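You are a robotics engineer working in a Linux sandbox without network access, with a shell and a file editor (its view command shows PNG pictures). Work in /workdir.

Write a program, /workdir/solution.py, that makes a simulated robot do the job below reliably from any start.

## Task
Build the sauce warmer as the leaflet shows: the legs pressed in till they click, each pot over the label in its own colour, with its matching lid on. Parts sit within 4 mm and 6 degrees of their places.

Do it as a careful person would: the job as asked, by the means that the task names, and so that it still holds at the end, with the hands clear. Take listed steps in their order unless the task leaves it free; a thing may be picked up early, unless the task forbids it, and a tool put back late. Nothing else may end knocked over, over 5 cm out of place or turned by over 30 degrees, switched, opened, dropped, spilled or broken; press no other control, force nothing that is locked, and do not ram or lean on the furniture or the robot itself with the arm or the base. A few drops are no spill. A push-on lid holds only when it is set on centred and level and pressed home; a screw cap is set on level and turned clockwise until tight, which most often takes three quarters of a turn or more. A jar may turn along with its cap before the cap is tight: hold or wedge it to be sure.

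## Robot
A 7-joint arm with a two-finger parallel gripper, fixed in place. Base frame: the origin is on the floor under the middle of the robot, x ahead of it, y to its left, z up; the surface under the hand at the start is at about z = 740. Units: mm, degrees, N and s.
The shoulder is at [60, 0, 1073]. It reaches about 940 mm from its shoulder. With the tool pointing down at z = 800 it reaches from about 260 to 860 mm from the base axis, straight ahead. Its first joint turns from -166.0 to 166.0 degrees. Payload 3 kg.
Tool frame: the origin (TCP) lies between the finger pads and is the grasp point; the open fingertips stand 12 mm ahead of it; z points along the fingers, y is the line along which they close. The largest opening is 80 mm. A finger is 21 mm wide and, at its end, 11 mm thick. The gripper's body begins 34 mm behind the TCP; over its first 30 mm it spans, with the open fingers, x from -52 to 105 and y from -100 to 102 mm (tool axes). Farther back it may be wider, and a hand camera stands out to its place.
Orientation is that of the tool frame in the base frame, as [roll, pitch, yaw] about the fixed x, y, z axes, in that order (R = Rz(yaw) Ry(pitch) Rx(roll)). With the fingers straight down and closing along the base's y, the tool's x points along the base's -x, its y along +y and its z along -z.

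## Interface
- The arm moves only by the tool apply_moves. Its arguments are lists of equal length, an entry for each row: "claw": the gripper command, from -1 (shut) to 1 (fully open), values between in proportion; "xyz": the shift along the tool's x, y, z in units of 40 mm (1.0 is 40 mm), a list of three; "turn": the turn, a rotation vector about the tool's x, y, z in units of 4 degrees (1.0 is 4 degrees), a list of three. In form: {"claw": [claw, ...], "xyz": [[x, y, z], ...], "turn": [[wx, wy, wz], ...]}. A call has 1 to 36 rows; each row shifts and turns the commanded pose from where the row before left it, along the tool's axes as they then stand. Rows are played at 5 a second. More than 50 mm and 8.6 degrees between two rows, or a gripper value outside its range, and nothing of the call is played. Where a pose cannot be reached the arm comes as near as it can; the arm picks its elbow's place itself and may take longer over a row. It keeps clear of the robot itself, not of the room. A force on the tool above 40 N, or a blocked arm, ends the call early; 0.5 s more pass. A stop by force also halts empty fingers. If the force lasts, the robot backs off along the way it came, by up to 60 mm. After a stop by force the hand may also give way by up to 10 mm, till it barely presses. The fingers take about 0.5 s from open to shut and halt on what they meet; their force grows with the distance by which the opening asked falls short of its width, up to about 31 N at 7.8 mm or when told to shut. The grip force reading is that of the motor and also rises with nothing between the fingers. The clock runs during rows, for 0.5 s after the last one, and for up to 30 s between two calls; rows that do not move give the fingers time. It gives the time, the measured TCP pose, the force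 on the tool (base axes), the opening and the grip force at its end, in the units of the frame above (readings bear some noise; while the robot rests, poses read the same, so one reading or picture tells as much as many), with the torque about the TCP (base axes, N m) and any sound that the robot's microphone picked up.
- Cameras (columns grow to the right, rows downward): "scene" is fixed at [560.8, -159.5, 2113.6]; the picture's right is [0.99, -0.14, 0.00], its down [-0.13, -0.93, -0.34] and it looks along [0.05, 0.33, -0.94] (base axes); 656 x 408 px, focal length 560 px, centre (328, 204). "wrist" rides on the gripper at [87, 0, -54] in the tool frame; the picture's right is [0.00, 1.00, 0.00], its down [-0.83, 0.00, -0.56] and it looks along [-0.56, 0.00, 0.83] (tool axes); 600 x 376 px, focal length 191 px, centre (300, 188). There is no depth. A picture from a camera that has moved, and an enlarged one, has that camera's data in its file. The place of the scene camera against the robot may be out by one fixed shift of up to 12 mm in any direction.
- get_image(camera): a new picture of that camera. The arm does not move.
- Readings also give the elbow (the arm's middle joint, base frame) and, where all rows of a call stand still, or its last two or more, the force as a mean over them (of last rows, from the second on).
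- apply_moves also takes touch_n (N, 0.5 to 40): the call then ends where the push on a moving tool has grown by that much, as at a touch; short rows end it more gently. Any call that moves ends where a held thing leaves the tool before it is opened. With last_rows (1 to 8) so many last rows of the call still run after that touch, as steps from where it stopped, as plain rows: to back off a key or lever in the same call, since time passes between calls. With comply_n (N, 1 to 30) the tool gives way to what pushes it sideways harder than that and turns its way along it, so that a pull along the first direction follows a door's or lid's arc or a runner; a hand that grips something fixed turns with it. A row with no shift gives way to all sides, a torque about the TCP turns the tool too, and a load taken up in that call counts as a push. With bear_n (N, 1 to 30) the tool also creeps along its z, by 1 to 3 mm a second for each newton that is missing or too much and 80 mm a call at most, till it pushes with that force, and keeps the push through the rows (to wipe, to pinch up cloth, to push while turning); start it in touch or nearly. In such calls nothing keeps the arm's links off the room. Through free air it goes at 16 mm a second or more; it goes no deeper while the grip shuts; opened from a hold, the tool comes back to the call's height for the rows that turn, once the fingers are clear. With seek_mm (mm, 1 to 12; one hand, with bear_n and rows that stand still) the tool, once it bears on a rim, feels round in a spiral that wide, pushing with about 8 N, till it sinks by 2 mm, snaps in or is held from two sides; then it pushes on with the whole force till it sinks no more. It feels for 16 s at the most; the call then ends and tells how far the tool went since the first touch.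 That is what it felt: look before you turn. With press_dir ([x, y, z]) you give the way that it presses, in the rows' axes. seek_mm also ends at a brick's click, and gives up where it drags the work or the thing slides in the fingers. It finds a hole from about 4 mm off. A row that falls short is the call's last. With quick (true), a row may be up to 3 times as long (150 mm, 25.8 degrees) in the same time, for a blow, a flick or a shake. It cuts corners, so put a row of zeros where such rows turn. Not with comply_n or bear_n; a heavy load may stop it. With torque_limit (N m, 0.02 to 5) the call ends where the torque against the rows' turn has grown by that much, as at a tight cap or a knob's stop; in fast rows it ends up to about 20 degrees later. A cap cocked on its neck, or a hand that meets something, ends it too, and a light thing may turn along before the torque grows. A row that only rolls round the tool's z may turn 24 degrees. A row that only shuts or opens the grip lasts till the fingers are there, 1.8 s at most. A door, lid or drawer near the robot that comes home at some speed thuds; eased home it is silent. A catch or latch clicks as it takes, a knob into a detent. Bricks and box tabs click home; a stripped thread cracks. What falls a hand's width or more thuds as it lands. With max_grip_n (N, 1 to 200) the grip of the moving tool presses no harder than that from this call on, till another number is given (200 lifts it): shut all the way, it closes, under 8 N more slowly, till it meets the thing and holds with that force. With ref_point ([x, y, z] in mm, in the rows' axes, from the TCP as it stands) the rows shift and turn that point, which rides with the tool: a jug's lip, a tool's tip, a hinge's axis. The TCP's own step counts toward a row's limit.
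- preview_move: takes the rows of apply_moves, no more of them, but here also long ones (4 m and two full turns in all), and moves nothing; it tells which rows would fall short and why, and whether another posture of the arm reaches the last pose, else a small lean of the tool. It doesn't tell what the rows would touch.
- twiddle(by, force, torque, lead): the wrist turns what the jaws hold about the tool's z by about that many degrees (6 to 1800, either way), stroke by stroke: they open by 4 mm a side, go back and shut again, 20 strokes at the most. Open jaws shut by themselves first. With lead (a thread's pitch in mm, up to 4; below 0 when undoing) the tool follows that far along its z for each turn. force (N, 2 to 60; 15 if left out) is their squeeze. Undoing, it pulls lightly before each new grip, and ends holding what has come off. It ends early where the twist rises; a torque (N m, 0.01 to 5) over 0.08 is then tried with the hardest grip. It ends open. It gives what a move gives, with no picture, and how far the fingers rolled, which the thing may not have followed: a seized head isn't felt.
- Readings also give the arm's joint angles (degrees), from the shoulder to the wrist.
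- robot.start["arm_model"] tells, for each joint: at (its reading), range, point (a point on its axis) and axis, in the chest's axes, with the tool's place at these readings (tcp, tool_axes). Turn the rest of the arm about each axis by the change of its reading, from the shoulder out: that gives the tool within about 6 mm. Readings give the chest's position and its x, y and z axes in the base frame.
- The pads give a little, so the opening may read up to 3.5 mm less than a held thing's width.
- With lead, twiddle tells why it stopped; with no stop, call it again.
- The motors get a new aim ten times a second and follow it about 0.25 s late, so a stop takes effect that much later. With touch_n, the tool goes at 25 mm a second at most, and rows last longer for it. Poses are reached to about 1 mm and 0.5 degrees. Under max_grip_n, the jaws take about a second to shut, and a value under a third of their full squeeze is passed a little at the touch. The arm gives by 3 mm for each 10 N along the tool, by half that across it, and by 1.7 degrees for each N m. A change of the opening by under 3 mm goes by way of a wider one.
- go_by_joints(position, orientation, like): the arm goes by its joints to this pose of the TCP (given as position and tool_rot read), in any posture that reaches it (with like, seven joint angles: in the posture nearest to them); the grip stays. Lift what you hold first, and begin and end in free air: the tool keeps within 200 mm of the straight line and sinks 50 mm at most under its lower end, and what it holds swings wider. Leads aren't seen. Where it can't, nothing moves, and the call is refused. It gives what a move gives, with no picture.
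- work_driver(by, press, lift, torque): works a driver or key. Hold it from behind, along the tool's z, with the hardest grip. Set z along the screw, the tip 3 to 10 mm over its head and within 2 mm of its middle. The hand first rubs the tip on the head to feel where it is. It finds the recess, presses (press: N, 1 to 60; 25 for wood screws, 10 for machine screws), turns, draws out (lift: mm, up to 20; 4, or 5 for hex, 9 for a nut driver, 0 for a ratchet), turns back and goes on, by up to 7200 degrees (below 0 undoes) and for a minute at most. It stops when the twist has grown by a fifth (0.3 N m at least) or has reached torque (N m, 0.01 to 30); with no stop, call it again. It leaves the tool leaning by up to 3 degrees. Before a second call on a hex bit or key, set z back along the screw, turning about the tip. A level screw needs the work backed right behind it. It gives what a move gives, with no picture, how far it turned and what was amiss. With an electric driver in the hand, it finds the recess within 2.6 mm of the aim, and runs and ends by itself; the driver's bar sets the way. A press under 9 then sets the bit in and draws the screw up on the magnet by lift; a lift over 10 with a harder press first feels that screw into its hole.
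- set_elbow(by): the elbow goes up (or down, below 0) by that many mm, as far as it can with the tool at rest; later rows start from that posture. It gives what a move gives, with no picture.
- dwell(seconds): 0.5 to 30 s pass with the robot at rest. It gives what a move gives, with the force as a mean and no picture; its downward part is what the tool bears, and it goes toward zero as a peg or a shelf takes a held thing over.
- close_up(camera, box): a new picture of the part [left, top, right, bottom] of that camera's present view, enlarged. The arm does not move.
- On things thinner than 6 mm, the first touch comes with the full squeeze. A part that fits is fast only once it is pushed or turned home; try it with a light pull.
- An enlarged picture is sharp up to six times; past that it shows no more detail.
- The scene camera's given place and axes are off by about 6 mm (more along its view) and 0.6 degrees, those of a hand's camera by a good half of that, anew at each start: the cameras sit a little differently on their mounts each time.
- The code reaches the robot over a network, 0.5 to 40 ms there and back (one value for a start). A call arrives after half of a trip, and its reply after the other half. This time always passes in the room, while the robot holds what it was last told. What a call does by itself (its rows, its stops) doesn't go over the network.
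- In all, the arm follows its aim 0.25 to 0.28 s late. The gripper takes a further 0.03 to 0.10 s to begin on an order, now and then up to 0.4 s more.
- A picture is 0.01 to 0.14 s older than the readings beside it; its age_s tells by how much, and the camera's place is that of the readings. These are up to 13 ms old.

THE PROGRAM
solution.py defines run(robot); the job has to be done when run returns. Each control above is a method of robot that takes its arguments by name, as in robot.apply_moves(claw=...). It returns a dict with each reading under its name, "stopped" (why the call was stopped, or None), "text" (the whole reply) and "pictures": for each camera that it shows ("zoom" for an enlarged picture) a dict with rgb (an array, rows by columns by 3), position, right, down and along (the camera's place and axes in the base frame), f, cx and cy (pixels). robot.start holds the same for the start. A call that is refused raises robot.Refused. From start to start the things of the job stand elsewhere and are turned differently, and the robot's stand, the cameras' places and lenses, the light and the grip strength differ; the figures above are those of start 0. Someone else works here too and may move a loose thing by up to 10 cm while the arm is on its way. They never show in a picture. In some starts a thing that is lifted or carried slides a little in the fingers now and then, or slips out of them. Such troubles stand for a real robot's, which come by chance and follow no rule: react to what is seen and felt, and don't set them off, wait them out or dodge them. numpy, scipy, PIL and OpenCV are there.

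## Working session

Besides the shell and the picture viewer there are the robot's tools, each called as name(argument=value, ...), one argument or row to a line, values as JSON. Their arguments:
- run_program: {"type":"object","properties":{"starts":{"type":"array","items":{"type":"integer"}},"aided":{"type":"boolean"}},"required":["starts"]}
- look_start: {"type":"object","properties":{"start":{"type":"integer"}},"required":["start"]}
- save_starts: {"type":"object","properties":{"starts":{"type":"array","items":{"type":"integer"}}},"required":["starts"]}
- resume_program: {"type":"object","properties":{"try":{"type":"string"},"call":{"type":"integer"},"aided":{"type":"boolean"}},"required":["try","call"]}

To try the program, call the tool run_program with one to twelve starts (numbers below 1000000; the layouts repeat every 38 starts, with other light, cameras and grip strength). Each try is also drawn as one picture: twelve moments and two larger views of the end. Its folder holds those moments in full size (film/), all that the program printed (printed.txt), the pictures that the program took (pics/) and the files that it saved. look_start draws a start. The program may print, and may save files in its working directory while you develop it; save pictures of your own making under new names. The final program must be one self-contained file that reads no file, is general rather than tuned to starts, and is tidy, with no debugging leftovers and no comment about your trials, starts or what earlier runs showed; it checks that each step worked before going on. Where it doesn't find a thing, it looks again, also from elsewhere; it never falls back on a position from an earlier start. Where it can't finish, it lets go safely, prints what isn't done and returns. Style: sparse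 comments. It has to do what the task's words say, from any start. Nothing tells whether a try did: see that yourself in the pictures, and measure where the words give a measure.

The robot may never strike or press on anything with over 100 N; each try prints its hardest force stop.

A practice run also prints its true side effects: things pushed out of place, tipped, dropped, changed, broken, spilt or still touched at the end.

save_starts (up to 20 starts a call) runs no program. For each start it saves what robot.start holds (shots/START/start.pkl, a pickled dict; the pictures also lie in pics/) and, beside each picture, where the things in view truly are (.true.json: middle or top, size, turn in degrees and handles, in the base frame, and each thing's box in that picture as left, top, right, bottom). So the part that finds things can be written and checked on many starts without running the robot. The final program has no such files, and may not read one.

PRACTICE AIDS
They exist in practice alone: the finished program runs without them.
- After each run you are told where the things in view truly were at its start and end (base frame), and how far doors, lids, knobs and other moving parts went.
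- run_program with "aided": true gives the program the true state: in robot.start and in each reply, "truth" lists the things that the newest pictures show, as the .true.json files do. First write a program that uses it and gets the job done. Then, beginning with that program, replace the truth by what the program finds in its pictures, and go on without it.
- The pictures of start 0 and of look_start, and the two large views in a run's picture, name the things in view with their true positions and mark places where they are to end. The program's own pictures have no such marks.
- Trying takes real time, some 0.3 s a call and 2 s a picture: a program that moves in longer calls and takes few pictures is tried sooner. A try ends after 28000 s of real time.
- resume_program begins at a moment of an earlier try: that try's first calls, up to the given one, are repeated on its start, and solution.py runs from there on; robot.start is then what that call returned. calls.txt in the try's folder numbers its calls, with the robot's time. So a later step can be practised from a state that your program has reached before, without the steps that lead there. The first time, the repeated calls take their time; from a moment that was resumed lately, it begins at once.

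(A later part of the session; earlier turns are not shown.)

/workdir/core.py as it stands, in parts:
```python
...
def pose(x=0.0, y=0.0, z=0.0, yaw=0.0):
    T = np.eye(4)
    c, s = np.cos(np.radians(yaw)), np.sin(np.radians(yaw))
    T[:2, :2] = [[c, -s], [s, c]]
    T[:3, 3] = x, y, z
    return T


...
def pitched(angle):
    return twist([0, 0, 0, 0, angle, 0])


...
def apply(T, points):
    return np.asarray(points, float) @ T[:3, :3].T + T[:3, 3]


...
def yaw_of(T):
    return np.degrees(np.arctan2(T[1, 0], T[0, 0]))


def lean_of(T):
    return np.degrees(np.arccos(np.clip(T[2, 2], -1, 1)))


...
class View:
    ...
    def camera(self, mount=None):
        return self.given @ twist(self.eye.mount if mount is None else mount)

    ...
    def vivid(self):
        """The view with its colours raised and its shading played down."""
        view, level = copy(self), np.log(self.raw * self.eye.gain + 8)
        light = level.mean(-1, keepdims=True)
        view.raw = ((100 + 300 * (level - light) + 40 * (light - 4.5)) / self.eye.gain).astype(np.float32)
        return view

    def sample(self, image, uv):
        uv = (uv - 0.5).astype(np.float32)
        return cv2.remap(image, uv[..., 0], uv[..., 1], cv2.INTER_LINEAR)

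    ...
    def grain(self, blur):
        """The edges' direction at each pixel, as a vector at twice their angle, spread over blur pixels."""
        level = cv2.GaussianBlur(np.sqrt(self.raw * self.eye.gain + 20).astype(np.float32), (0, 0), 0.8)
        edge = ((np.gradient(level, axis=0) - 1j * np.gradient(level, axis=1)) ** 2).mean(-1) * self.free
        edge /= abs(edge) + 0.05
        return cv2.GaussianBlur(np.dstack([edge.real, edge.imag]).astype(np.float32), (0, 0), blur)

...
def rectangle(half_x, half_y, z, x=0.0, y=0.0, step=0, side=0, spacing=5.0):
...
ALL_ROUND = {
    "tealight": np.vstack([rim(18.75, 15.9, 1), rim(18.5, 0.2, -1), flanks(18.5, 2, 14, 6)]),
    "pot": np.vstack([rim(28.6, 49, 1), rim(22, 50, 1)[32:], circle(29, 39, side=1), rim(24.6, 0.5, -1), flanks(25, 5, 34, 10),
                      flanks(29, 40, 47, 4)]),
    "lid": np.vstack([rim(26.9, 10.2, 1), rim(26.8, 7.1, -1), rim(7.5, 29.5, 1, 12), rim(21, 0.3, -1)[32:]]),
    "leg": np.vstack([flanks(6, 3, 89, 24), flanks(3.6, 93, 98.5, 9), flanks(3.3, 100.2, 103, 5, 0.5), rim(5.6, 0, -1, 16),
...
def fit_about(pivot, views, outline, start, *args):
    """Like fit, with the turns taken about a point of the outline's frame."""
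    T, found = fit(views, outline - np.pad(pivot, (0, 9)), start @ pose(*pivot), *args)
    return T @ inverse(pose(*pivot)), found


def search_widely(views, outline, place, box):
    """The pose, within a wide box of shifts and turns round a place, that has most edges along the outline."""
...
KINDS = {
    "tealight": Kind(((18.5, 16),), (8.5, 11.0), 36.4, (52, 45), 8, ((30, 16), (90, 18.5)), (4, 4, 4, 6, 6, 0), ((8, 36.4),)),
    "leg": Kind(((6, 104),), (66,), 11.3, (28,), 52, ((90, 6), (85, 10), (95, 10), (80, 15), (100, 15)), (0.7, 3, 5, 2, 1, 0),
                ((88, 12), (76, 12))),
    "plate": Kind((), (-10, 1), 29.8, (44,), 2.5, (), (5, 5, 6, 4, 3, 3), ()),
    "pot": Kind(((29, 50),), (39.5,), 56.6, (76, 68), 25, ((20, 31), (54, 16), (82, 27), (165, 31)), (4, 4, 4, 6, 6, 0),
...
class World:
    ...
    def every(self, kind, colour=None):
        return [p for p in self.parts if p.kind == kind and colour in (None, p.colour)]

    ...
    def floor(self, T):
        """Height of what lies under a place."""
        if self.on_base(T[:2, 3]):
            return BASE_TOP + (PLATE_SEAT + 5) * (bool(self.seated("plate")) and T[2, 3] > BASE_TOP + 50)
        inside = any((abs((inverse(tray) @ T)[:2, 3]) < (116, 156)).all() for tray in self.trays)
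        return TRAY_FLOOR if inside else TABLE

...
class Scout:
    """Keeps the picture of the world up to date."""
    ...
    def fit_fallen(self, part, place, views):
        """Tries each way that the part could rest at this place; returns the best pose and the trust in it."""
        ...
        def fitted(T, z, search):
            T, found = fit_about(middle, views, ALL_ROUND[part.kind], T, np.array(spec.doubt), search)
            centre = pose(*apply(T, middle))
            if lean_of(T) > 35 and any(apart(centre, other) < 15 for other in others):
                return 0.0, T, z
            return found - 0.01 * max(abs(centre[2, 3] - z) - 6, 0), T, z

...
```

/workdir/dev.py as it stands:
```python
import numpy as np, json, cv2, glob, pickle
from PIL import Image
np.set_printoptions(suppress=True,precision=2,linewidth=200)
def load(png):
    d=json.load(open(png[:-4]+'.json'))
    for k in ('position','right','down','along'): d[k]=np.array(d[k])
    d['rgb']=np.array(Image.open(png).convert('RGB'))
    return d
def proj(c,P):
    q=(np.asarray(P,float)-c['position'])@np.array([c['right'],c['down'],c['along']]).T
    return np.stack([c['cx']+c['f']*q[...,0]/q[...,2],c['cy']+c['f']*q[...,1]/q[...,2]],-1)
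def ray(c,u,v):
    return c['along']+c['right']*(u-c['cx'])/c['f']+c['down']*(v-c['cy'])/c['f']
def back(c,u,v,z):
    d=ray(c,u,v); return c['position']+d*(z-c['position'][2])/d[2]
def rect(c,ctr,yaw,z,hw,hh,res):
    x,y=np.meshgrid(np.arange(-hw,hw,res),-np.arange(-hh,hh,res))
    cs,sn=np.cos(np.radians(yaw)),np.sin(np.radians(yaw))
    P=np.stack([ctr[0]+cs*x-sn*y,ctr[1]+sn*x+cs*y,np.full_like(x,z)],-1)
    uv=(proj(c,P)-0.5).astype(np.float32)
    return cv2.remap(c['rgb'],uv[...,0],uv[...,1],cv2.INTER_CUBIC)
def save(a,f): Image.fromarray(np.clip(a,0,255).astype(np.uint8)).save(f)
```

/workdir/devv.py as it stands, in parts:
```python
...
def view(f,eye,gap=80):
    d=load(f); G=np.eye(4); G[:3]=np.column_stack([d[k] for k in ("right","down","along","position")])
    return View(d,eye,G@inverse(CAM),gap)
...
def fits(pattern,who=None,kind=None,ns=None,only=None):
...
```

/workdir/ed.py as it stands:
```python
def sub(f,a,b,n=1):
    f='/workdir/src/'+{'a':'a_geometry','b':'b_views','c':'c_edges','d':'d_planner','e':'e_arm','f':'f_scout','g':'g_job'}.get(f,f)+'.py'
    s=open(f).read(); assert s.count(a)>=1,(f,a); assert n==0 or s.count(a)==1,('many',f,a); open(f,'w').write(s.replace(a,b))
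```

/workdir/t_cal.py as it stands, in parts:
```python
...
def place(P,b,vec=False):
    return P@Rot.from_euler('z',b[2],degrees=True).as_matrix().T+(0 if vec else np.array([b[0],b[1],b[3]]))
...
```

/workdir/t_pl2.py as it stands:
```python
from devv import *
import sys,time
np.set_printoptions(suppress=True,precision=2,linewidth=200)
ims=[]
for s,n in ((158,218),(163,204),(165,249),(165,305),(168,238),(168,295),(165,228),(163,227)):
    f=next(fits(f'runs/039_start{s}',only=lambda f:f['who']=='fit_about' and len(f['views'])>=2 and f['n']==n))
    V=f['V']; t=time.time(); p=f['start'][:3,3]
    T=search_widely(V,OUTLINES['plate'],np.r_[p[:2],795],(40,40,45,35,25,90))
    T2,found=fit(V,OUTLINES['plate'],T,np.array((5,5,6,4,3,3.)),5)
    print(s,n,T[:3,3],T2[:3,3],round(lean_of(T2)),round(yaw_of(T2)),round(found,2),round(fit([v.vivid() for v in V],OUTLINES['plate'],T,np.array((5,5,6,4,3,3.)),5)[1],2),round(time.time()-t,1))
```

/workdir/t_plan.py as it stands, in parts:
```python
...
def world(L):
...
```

View /workdir/tmp/h.png

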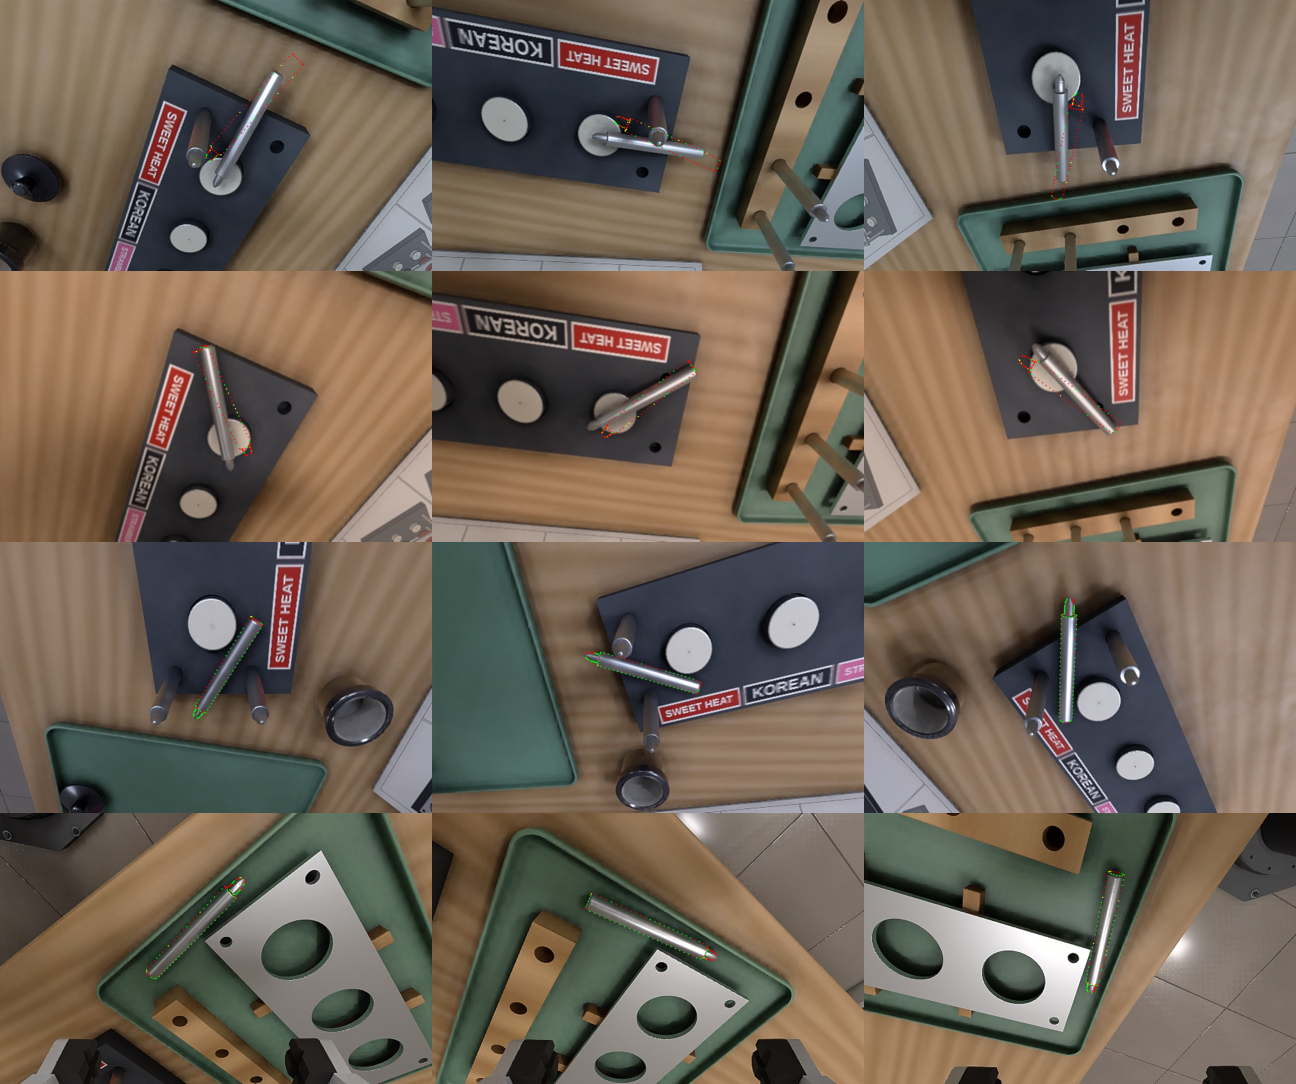

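```bash
cd /workdir && python3 - <<'E'
from ed import sub
sub('c','''np.moveaxis(view.sample(view.grain(blur), uv), -1, 0)
''','''np.moveaxis(view.sample(view.grain(blur, place), uv), -1, 0)
''')
sub('b','''    def grain(self, blur):
        """The edges' direction at each pixel, as a vector at twice their angle, spread over blur pixels."""
        level = cv2.GaussianBlur(np.sqrt(self.raw * self.eye.gain + 20).astype(np.float32), (0, 0), 0.8)
        edge = ((np.gradient(level, axis=0) - 1j * np.gradient(level, axis=1)) ** 2).mean(-1) * self.free
        edge /= abs(edge) + 0.05
        return cv2.GaussianBlur(np.dstack([edge.real, edge.imag]).astype(np.float32), (0, 0), blur)
''','''    def grain(self, blur, place):
        """The edges' direction at each pixel, as a vector at twice their angle, blurred by so many mm at that place."""
        scale = self.f / np.linalg.norm(place - self.camera()[:3, 3])
        level = cv2.GaussianBlur(np.sqrt(self.raw * self.eye.gain + 20).astype(np.float32), (0, 0), max(0.8, scale / 2))
        edge = ((np.gradient(level, axis=0) - 1j * np.gradient(level, axis=1)) ** 2).mean(-1) * self.free
        edge /= abs(edge) + 0.05 / scale
        return cv2.GaussianBlur(np.dstack([edge.real, edge.imag]).astype(np.float32), (0, 0), blur * scale)
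''')
E
python3 build.py; python3 t_pl2.py; cat > t_lg2.py <<'E'
from devv import *
import sys,time
np.set_printoptions(suppress=True,precision=1,linewidth=200)
BAR=rectangle(48,6,0,spacing=1.2)
for d in sorted(glob.glob('runs/043_start*')):
    C=pickle.load(open(d+'/calls.pkl','rb')); seen=[]; cnt=0
    F=pickle.load(open(d+'/fits.pkl','rb')); F=[f for f in F if f['who']=='fit_about' and len(f['views'])>=2]
    for n in sorted({f['n'] for f in F}):
        G=[f for f in F if f['n']==n]; p=G[0]['start'][:3,3]
        tr=[t for m,_,_,r in C if n-3<=m<=n for t in r.get('truth') or [] if t['name']=='warmer leg' and t['tilt']>30]
        if not tr: continue
        t=min(tr,key=lambda t:np.hypot(*(p[:2]-t['centre'][:2])))
        if np.hypot(*(p[:2]-t['centre'][:2]))>50 or any(np.hypot(*(p-q)[:2])<3 for q in seen): continue
        seen.append(p); f=next(fits(d,only=lambda f:f['who']=='fit_about' and f['n']==n and len(f['views'])>=2)); V=f['V']; t0=time.time()
        T=search_widely(V,BAR,np.r_[p[:2],p[2]-40],(35,35,12,0,15,90))
        VV=[v.vivid() for v in V]; R=[]
        for W in (VV,V):
            r=[fit_about((0,0,52),W,ALL_ROUND['leg'],T@pitched(s)@pose(z=-52),np.array(KINDS['leg'].doubt),13) for s in (90,-90)]
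            r=max((fit_about((0,0,52),W,ALL_ROUND['leg'],x[0],np.array(KINDS['leg'].doubt),4) for x in r),key=lambda x:x[1]); R.append(r)
        old=max(G,key=lambda g:g['out'][1])['out']
        print(d[-3:],n,'old %.2f'%old[1],old[0][:3,3]-t['centre'],'bar',T[:3,3]-t['centre'],*['| %.2f %s %.0f'%(r[1],apply(r[0],(0,0,52))-t['centre'],lean_of(r[0])-t['tilt']) for r in R],round(time.time()-t0),flush=True)
E
python3 t_lg2.py
```

```text
158 218 [228.71 511.47 776.16] [231.63 513.44 775.9 ] 58 26 0.39 0.36 3.7
163 204 [255.15 595.29 764.24] [255.14 595.92 764.87] 11 41 0.96 0.53 3.6
165 249 [448.88 437.63 810.4 ] [449.1  437.66 811.38] 20 -18 0.81 0.56 3.6
165 305 [448.72 437.39 810.43] [449.   437.51 811.24] 20 -18 0.83 0.58 3.6
168 238 [448.99 270.53 810.41] [449.74 270.11 811.38] 20 -40 0.77 0.6 3.7
168 295 [449.31 270.31 811.36] [449.71 270.03 811.23] 20 -40 0.78 0.6 3.7
165 228 [565.56 581.6  780.23] [570.65 582.81 783.13] 59 -57 0.32 0.24 3.6
163 227 [340.72 477.81 771.75] [344.49 475.23 774.46] 60 53 0.44 0.39 3.6
175 127 old 0.86 [0.2 0.3 0.1] bar [ 7.1 -1.2 -6.2] | 0.85 [ 0.3  0.4 -0.8] -2 | 0.64 [ 0.6  0.5 -2.8] -5 3
175 281 old 0.59 [ 0.4 -1.2  2.8] bar [-26.7   8.3  -7.5] | 0.88 [-23.5  10.5  -0.6] -0 | 0.59 [-24.9  12.9  -8.4] 4 3
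175 289 old 0.81 [-0.4  0.5 -0.7] bar [-3.3 -2.2 -4.5] | 0.81 [-0.4  0.5 -0.8] -1 | 0.54 [-0.9  2.9 -8.8] 4 3
176 161 old 0.26 [-12.4   8.6  -1.8] bar [  1.5   8.4 -13.7] | 0.36 [  3.9   0.3 -12.8] 20 | 0.38 [  4.    0.8 -14.4] 24 2
176 168 old 0.27 [17.5 -4.9 -5.1] bar [-4.   7.6 -3.7] | 0.77 [ 0.9 -0.1 -0.4] -1 | 0.83 [ 0.9 -0.1 -0.4] -1 2
176 313 old 0.20 [39.5  0.3 -0.3] bar [-0.4  3.7 -5.6] | 0.44 [-0.7  2.5 -4.8] 9 | 0.55 [ 2.9 -0.4 -4.6] 6 3
176 339 old 0.29 [ -5.2 -18.6  -2.5] bar [ -0.4   7.4 -11.5] | 0.35 [  1.7   2.4 -10.9] 23 | 0.37 [  1.8   3.1 -12.6] 25 3
178 123 old 0.71 [ 0.8 -0.   1.6] bar [-3.2  2.4 -6.6] | 0.71 [ 1.9  0.2 -2.8] -1 | 0.65 [ 1.3 -1.7 -5.9] 0 3
179 126 old 0.23 [ 2.1  7.  -8.4] bar [-3.6  1.6 -9.5] | 0.42 [ 1.3 -0.7 -8.3] 10 | 0.41 [ 1.6 -0.4 -7.7] 9 3
179 135 old 0.33 [-37.9   9.9  -4.6] bar [-4.   1.6 -6.4] | 0.50 [ 1.5  0.8 -2. ] 2 | 0.58 [ 1.1  1.  -2. ] 5 3
179 329 old 0.30 [ 6.9 -6.9 -6.8] bar [-3.2  1.5 -7.6] | 0.44 [ 1.2  0.1 -6.2] 7 | 0.48 [ 4.1 -0.6 -4.8] 10 3
180 140 old 0.89 [ 0.8 -0.3 -0.1] bar [ 7.2 -2.5 -6.9] | 0.76 [ 1.3 -0.4 -2.7] -4 | 0.70 [ 1.4 -0.3 -3.7] -5 3
180 382 old 0.51 [  0.7   2.1 -10.8] bar [-1.4 -7.1 -6.8] | 0.85 [ 0.4 -0.1  0.1] -0 | 0.46 [ 3.  -2.2 -7.1] -1 3
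180 403 old 0.87 [ 0.5 -0.2 -0.4] bar [ 7.3 -2.8 -4.5] | 0.87 [ 0.5 -0.2 -0.6] -1 | 0.84 [ 0.7 -0.3 -0.4] -1 3
180 535 old 0.74 [ 0.5  0.4 -0.6] bar [ 7.6 -0.5 -7.9] | 0.58 [ 1.7  1.  -4.4] -6 | 0.46 [ 2.6  3.1 -5.6] -4 3
180 616 old 0.75 [ 0.4 -0.1  0.2] bar [-1.  -9.6 -1.2] | 0.46 [-6.  -7.4 -0.4] -7 | 0.43 [  7.  -13.8  -6.9] -1 3
181 121 old 0.76 [0.2 0.7 1. ] bar [-5.5  6.8 -0. ] | 0.75 [0.3 0.7 0.8] 0 | 0.70 [0.4 0.6 0.5] -0 3
182 115 old 0.76 [ 0.1  0.9 -1.3] bar [ -6.5  -0.2 -10.2] | 0.43 [ -2.5   3.7 -13.1] 11 | 0.40 [-17.3  -3.7  -6.6] 14 3
182 155 old 0.90 [ 1.  -0.4 -1.1] bar [-0.9  7.1 -3.4] | 0.89 [ 1.  -0.4 -1.2] 0 | 0.77 [ 1.1 -0.5 -1.2] -0 3
```

```bash
cd /workdir && python3 - <<'E'
from ed import sub
sub('f','''        floor, level = world.floor(place), place[2, 3]
        fits = [fitted(pose(*place[:2, 3], z + height, yaw_of(place) + yaw) @ pitched(lean) @ pose(z=-spec.middle), z + height, 13)
                for z in [floor] + [level] * int(abs(level - floor) > 5) for lean, height, yaw in rests]
''','''        floor, level, places = world.floor(place), place[2, 3], [place]
        if part.kind == "leg":
            places.append(search_widely(views, rectangle(48, 6, 0, spacing=1.2), place[:3, 3] + (0, 0, 9), (35, 35, 3, 0, 6, 90)))
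        fits = [fitted(pose(*T[:2, 3], z + height, yaw_of(T) + yaw) @ pitched(lean) @ pose(z=-spec.middle), z + height, 13)
                for T in places for z in [floor] + [level] * int(abs(level - floor) > 5) for lean, height, yaw in rests]
''')
E
python3 build.py; cat > t_lg2.py <<'E'
from devv import *
import sys,time
np.set_printoptions(suppress=True,precision=1,linewidth=200)
for d in sorted(glob.glob(f'runs/{sys.argv[1]}*')):
    C=pickle.load(open(d+'/calls.pkl','rb')); seen=[]; cnt=0
    F0=pickle.load(open(d+'/fits.pkl','rb')); F=[f for f in F0 if f['who']=='fit_about' and len(f['views'])>=2]
    s=Scout.__new__(Scout); s.world=w=World(); w.base=F0[0]['out'][0]
    for n in sorted({f['n'] for f in F}):
        G=[f for f in F if f['n']==n]; p=G[0]['start'][:3,3]
        tr=[t for m,_,_,r in C if n-3<=m<=n for t in r.get('truth') or [] if t['name']=='warmer leg' and t['tilt']>30]
        if not tr: continue
        t=min(tr,key=lambda t:np.hypot(*(p[:2]-t['centre'][:2])))
        if any(np.hypot(*(p-q)[:2])<3 for q in seen) or len(seen)>4: continue
        seen.append(p); f=next(fits(d,only=lambda f:f['who']=='fit_about' and f['n']==n and len(f['views'])>=2)); V=f['V']; t0=time.time()
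        r=s.fit_fallen(w.every('leg')[0],G[0]['start'],V)
        old=max(G,key=lambda g:g['out'][1])['out']
        print(d[-3:],n,'off %.0f'%np.hypot(*(p[:2]-t['centre'][:2])),'old %.2f'%old[1],'| %.2f %s %.0f'%(r[1],apply(r[0],(0,0,52))-t['centre'],lean_of(r[0])-t['tilt']),round(time.time()-t0),flush=True)
E
python3 t_lg2.py 043
```

```text
175 127 off 4 old 0.86 | 0.86 [0.2 0.3 0.1] -1 5
175 281 off 6 old 0.59 | 0.56 [ 0.5 -1.1  2.4] 5 5
175 289 off 5 old 0.81 | 0.81 [-0.4  0.5 -0.7] -1 5
176 161 off 10 old 0.26 | 0.26 [-12.4   8.6  -1.8] 10 5
176 168 off 14 old 0.27 | 0.27 [17.5 -4.9 -5.1] 14 5
176 175 off 514 old 0.13 | 0.17 [-108.7 -501.9   26.3] 10 5
176 313 off 48 old 0.20 | 0.24 [65.4 37.7 59.2] -1 5
176 339 off 10 old 0.29 | 0.63 [27.3 22.1 28. ] -78 5
177 165 off 240 old 0.24 | 0.24 [228.6  47.9 762.6] -3 5
177 212 off 306 old 0.31 | 0.36 [322.4  70.7 761.8] -0 5
178 123 off 3 old 0.71 | 0.71 [ 0.8 -0.   1.6] 3 5
179 126 off 13 old 0.23 | 0.23 [ 2.1  7.  -8.4] 11 5
179 135 off 41 old 0.33 | 0.33 [-37.9   9.9  -4.6] 4 6
179 206 off 324 old 0.77 | 0.24 [ 185.9 -267.2  -29.6] 11 5
179 329 off 10 old 0.30 | 0.30 [ 6.9 -6.9 -6.8] 8 6
180 140 off 3 old 0.89 | 0.89 [ 0.8 -0.3 -0.1] -0 5
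180 382 off 8 old 0.51 | 0.37 [  0.7   3.5 -14.4] -10 5
180 403 off 14 old 0.87 | 0.87 [ 0.5 -0.2 -0.4] -0 6
180 535 off 2 old 0.74 | 0.74 [ 0.5  0.4 -0.6] -1 6
180 543 off 151 old 0.20 | 0.23 [  98.3 -118.3   58. ] 10 6
181 121 off 2 old 0.76 | 0.75 [0.3 0.7 0.8] 0 6
182 115 off 4 old 0.76 | 0.76 [ 0.1  0.9 -1.3] -0 7
182 155 off 1 old 0.90 | 0.90 [ 1.  -0.4 -1.1] 0 6/workdir/core.py:205: RuntimeWarning: invalid value encountered in sqrt
  level = cv2.GaussianBlur(np.sqrt(self.raw * self.eye.gain + 20).astype(np.float32), (0, 0), max(0.8, scale / 2))
/workdir/core.py:207: RuntimeWarning: invalid value encountered in divide
  edge /= abs(edge) + 0.05 / scale
```

```bash
cd /workdir && ls && wc -l src/*.py
```

```text
build.py
calls.py
core.py
dev.py
devlog.py
devv.py
drawlay.py
ed.py
hd.py
lay.py
lib0.py
ll.sh
mont.py
moved.py
pics
probe.py
runs
shots
sl.sh
solution.py
src
start0
t_arm.py
t_arm2.py
t_arm3.py
t_bend.py
t_bias.py
t_bp.py
t_cal.py
t_cal2.py
t_cal3.py
t_col.py
t_det.py
t_det2.py
t_drop.py
t_dry.py
t_end.py
t_end2.py
t_fall.py
t_fall2.py
t_fall3.py
t_fall4.py
t_fl.py
t_follow.py
t_free.py
t_free2.py
t_geo.py
t_geom.py
t_geom2.py
t_h2.py
t_h3.py
t_h3v.py
t_hand.py
t_hl.py
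t_hold.py
t_leg.py
t_lg.py
t_lg2.py
t_lie.py
t_low.py
t_path.py
t_pin.py
t_pl.py
t_pl2.py
t_pl3.py
t_plan.py
t_route.py
t_show.py
t_slide.py
t_tab.py
t_tea.py
t_top.py
t_tr.py
t_wb.py
t_wb2.py
t_why.py
t_wick.py
tmp
x_drop.py
x_force.py
x_hold.py
x_lay.py
x_piv.py
x_resume.py
x_scat.py
x_see.py
x_slip.py
   94 src/a_geometry.py
  258 src/b_views.py
  215 src/c_edges.py
  433 src/d_planner.py
   95 src/e_arm.py
  311 src/f_scout.py
  402 src/g_job.py
 1808 total
PIVOT WORKS (x_piv.py, run 025): vertical hand, TCP at s=90..94 from foot, z=floor+13.3, max_grip_n=1 (6 rows), arc radius s-4 about foot, ends 6-8deg from upright; then max_grip_n=200. Leg 0.75N. Leg tray is loose (can be dragged). Fit on wood only 0.47-0.59, z biased.
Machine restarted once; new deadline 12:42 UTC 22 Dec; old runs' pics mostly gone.
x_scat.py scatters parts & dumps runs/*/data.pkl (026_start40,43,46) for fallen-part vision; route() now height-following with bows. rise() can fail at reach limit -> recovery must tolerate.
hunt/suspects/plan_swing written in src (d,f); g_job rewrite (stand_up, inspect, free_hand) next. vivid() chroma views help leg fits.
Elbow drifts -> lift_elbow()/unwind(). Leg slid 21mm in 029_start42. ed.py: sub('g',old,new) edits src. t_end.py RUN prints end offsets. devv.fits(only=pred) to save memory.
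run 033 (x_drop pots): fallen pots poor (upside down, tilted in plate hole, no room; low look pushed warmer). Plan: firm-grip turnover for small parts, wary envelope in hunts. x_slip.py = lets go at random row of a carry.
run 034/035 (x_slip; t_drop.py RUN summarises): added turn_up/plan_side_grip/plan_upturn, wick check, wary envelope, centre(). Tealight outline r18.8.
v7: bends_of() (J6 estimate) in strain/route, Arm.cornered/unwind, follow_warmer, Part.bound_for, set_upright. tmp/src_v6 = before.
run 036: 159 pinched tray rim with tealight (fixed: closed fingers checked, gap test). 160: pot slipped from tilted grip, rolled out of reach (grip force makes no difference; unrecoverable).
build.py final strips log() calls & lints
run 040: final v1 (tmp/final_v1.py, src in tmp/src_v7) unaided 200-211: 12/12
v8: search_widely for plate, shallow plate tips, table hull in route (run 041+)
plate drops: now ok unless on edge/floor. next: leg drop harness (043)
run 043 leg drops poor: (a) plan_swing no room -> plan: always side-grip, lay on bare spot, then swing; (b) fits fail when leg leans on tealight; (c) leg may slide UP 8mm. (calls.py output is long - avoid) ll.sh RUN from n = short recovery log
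```

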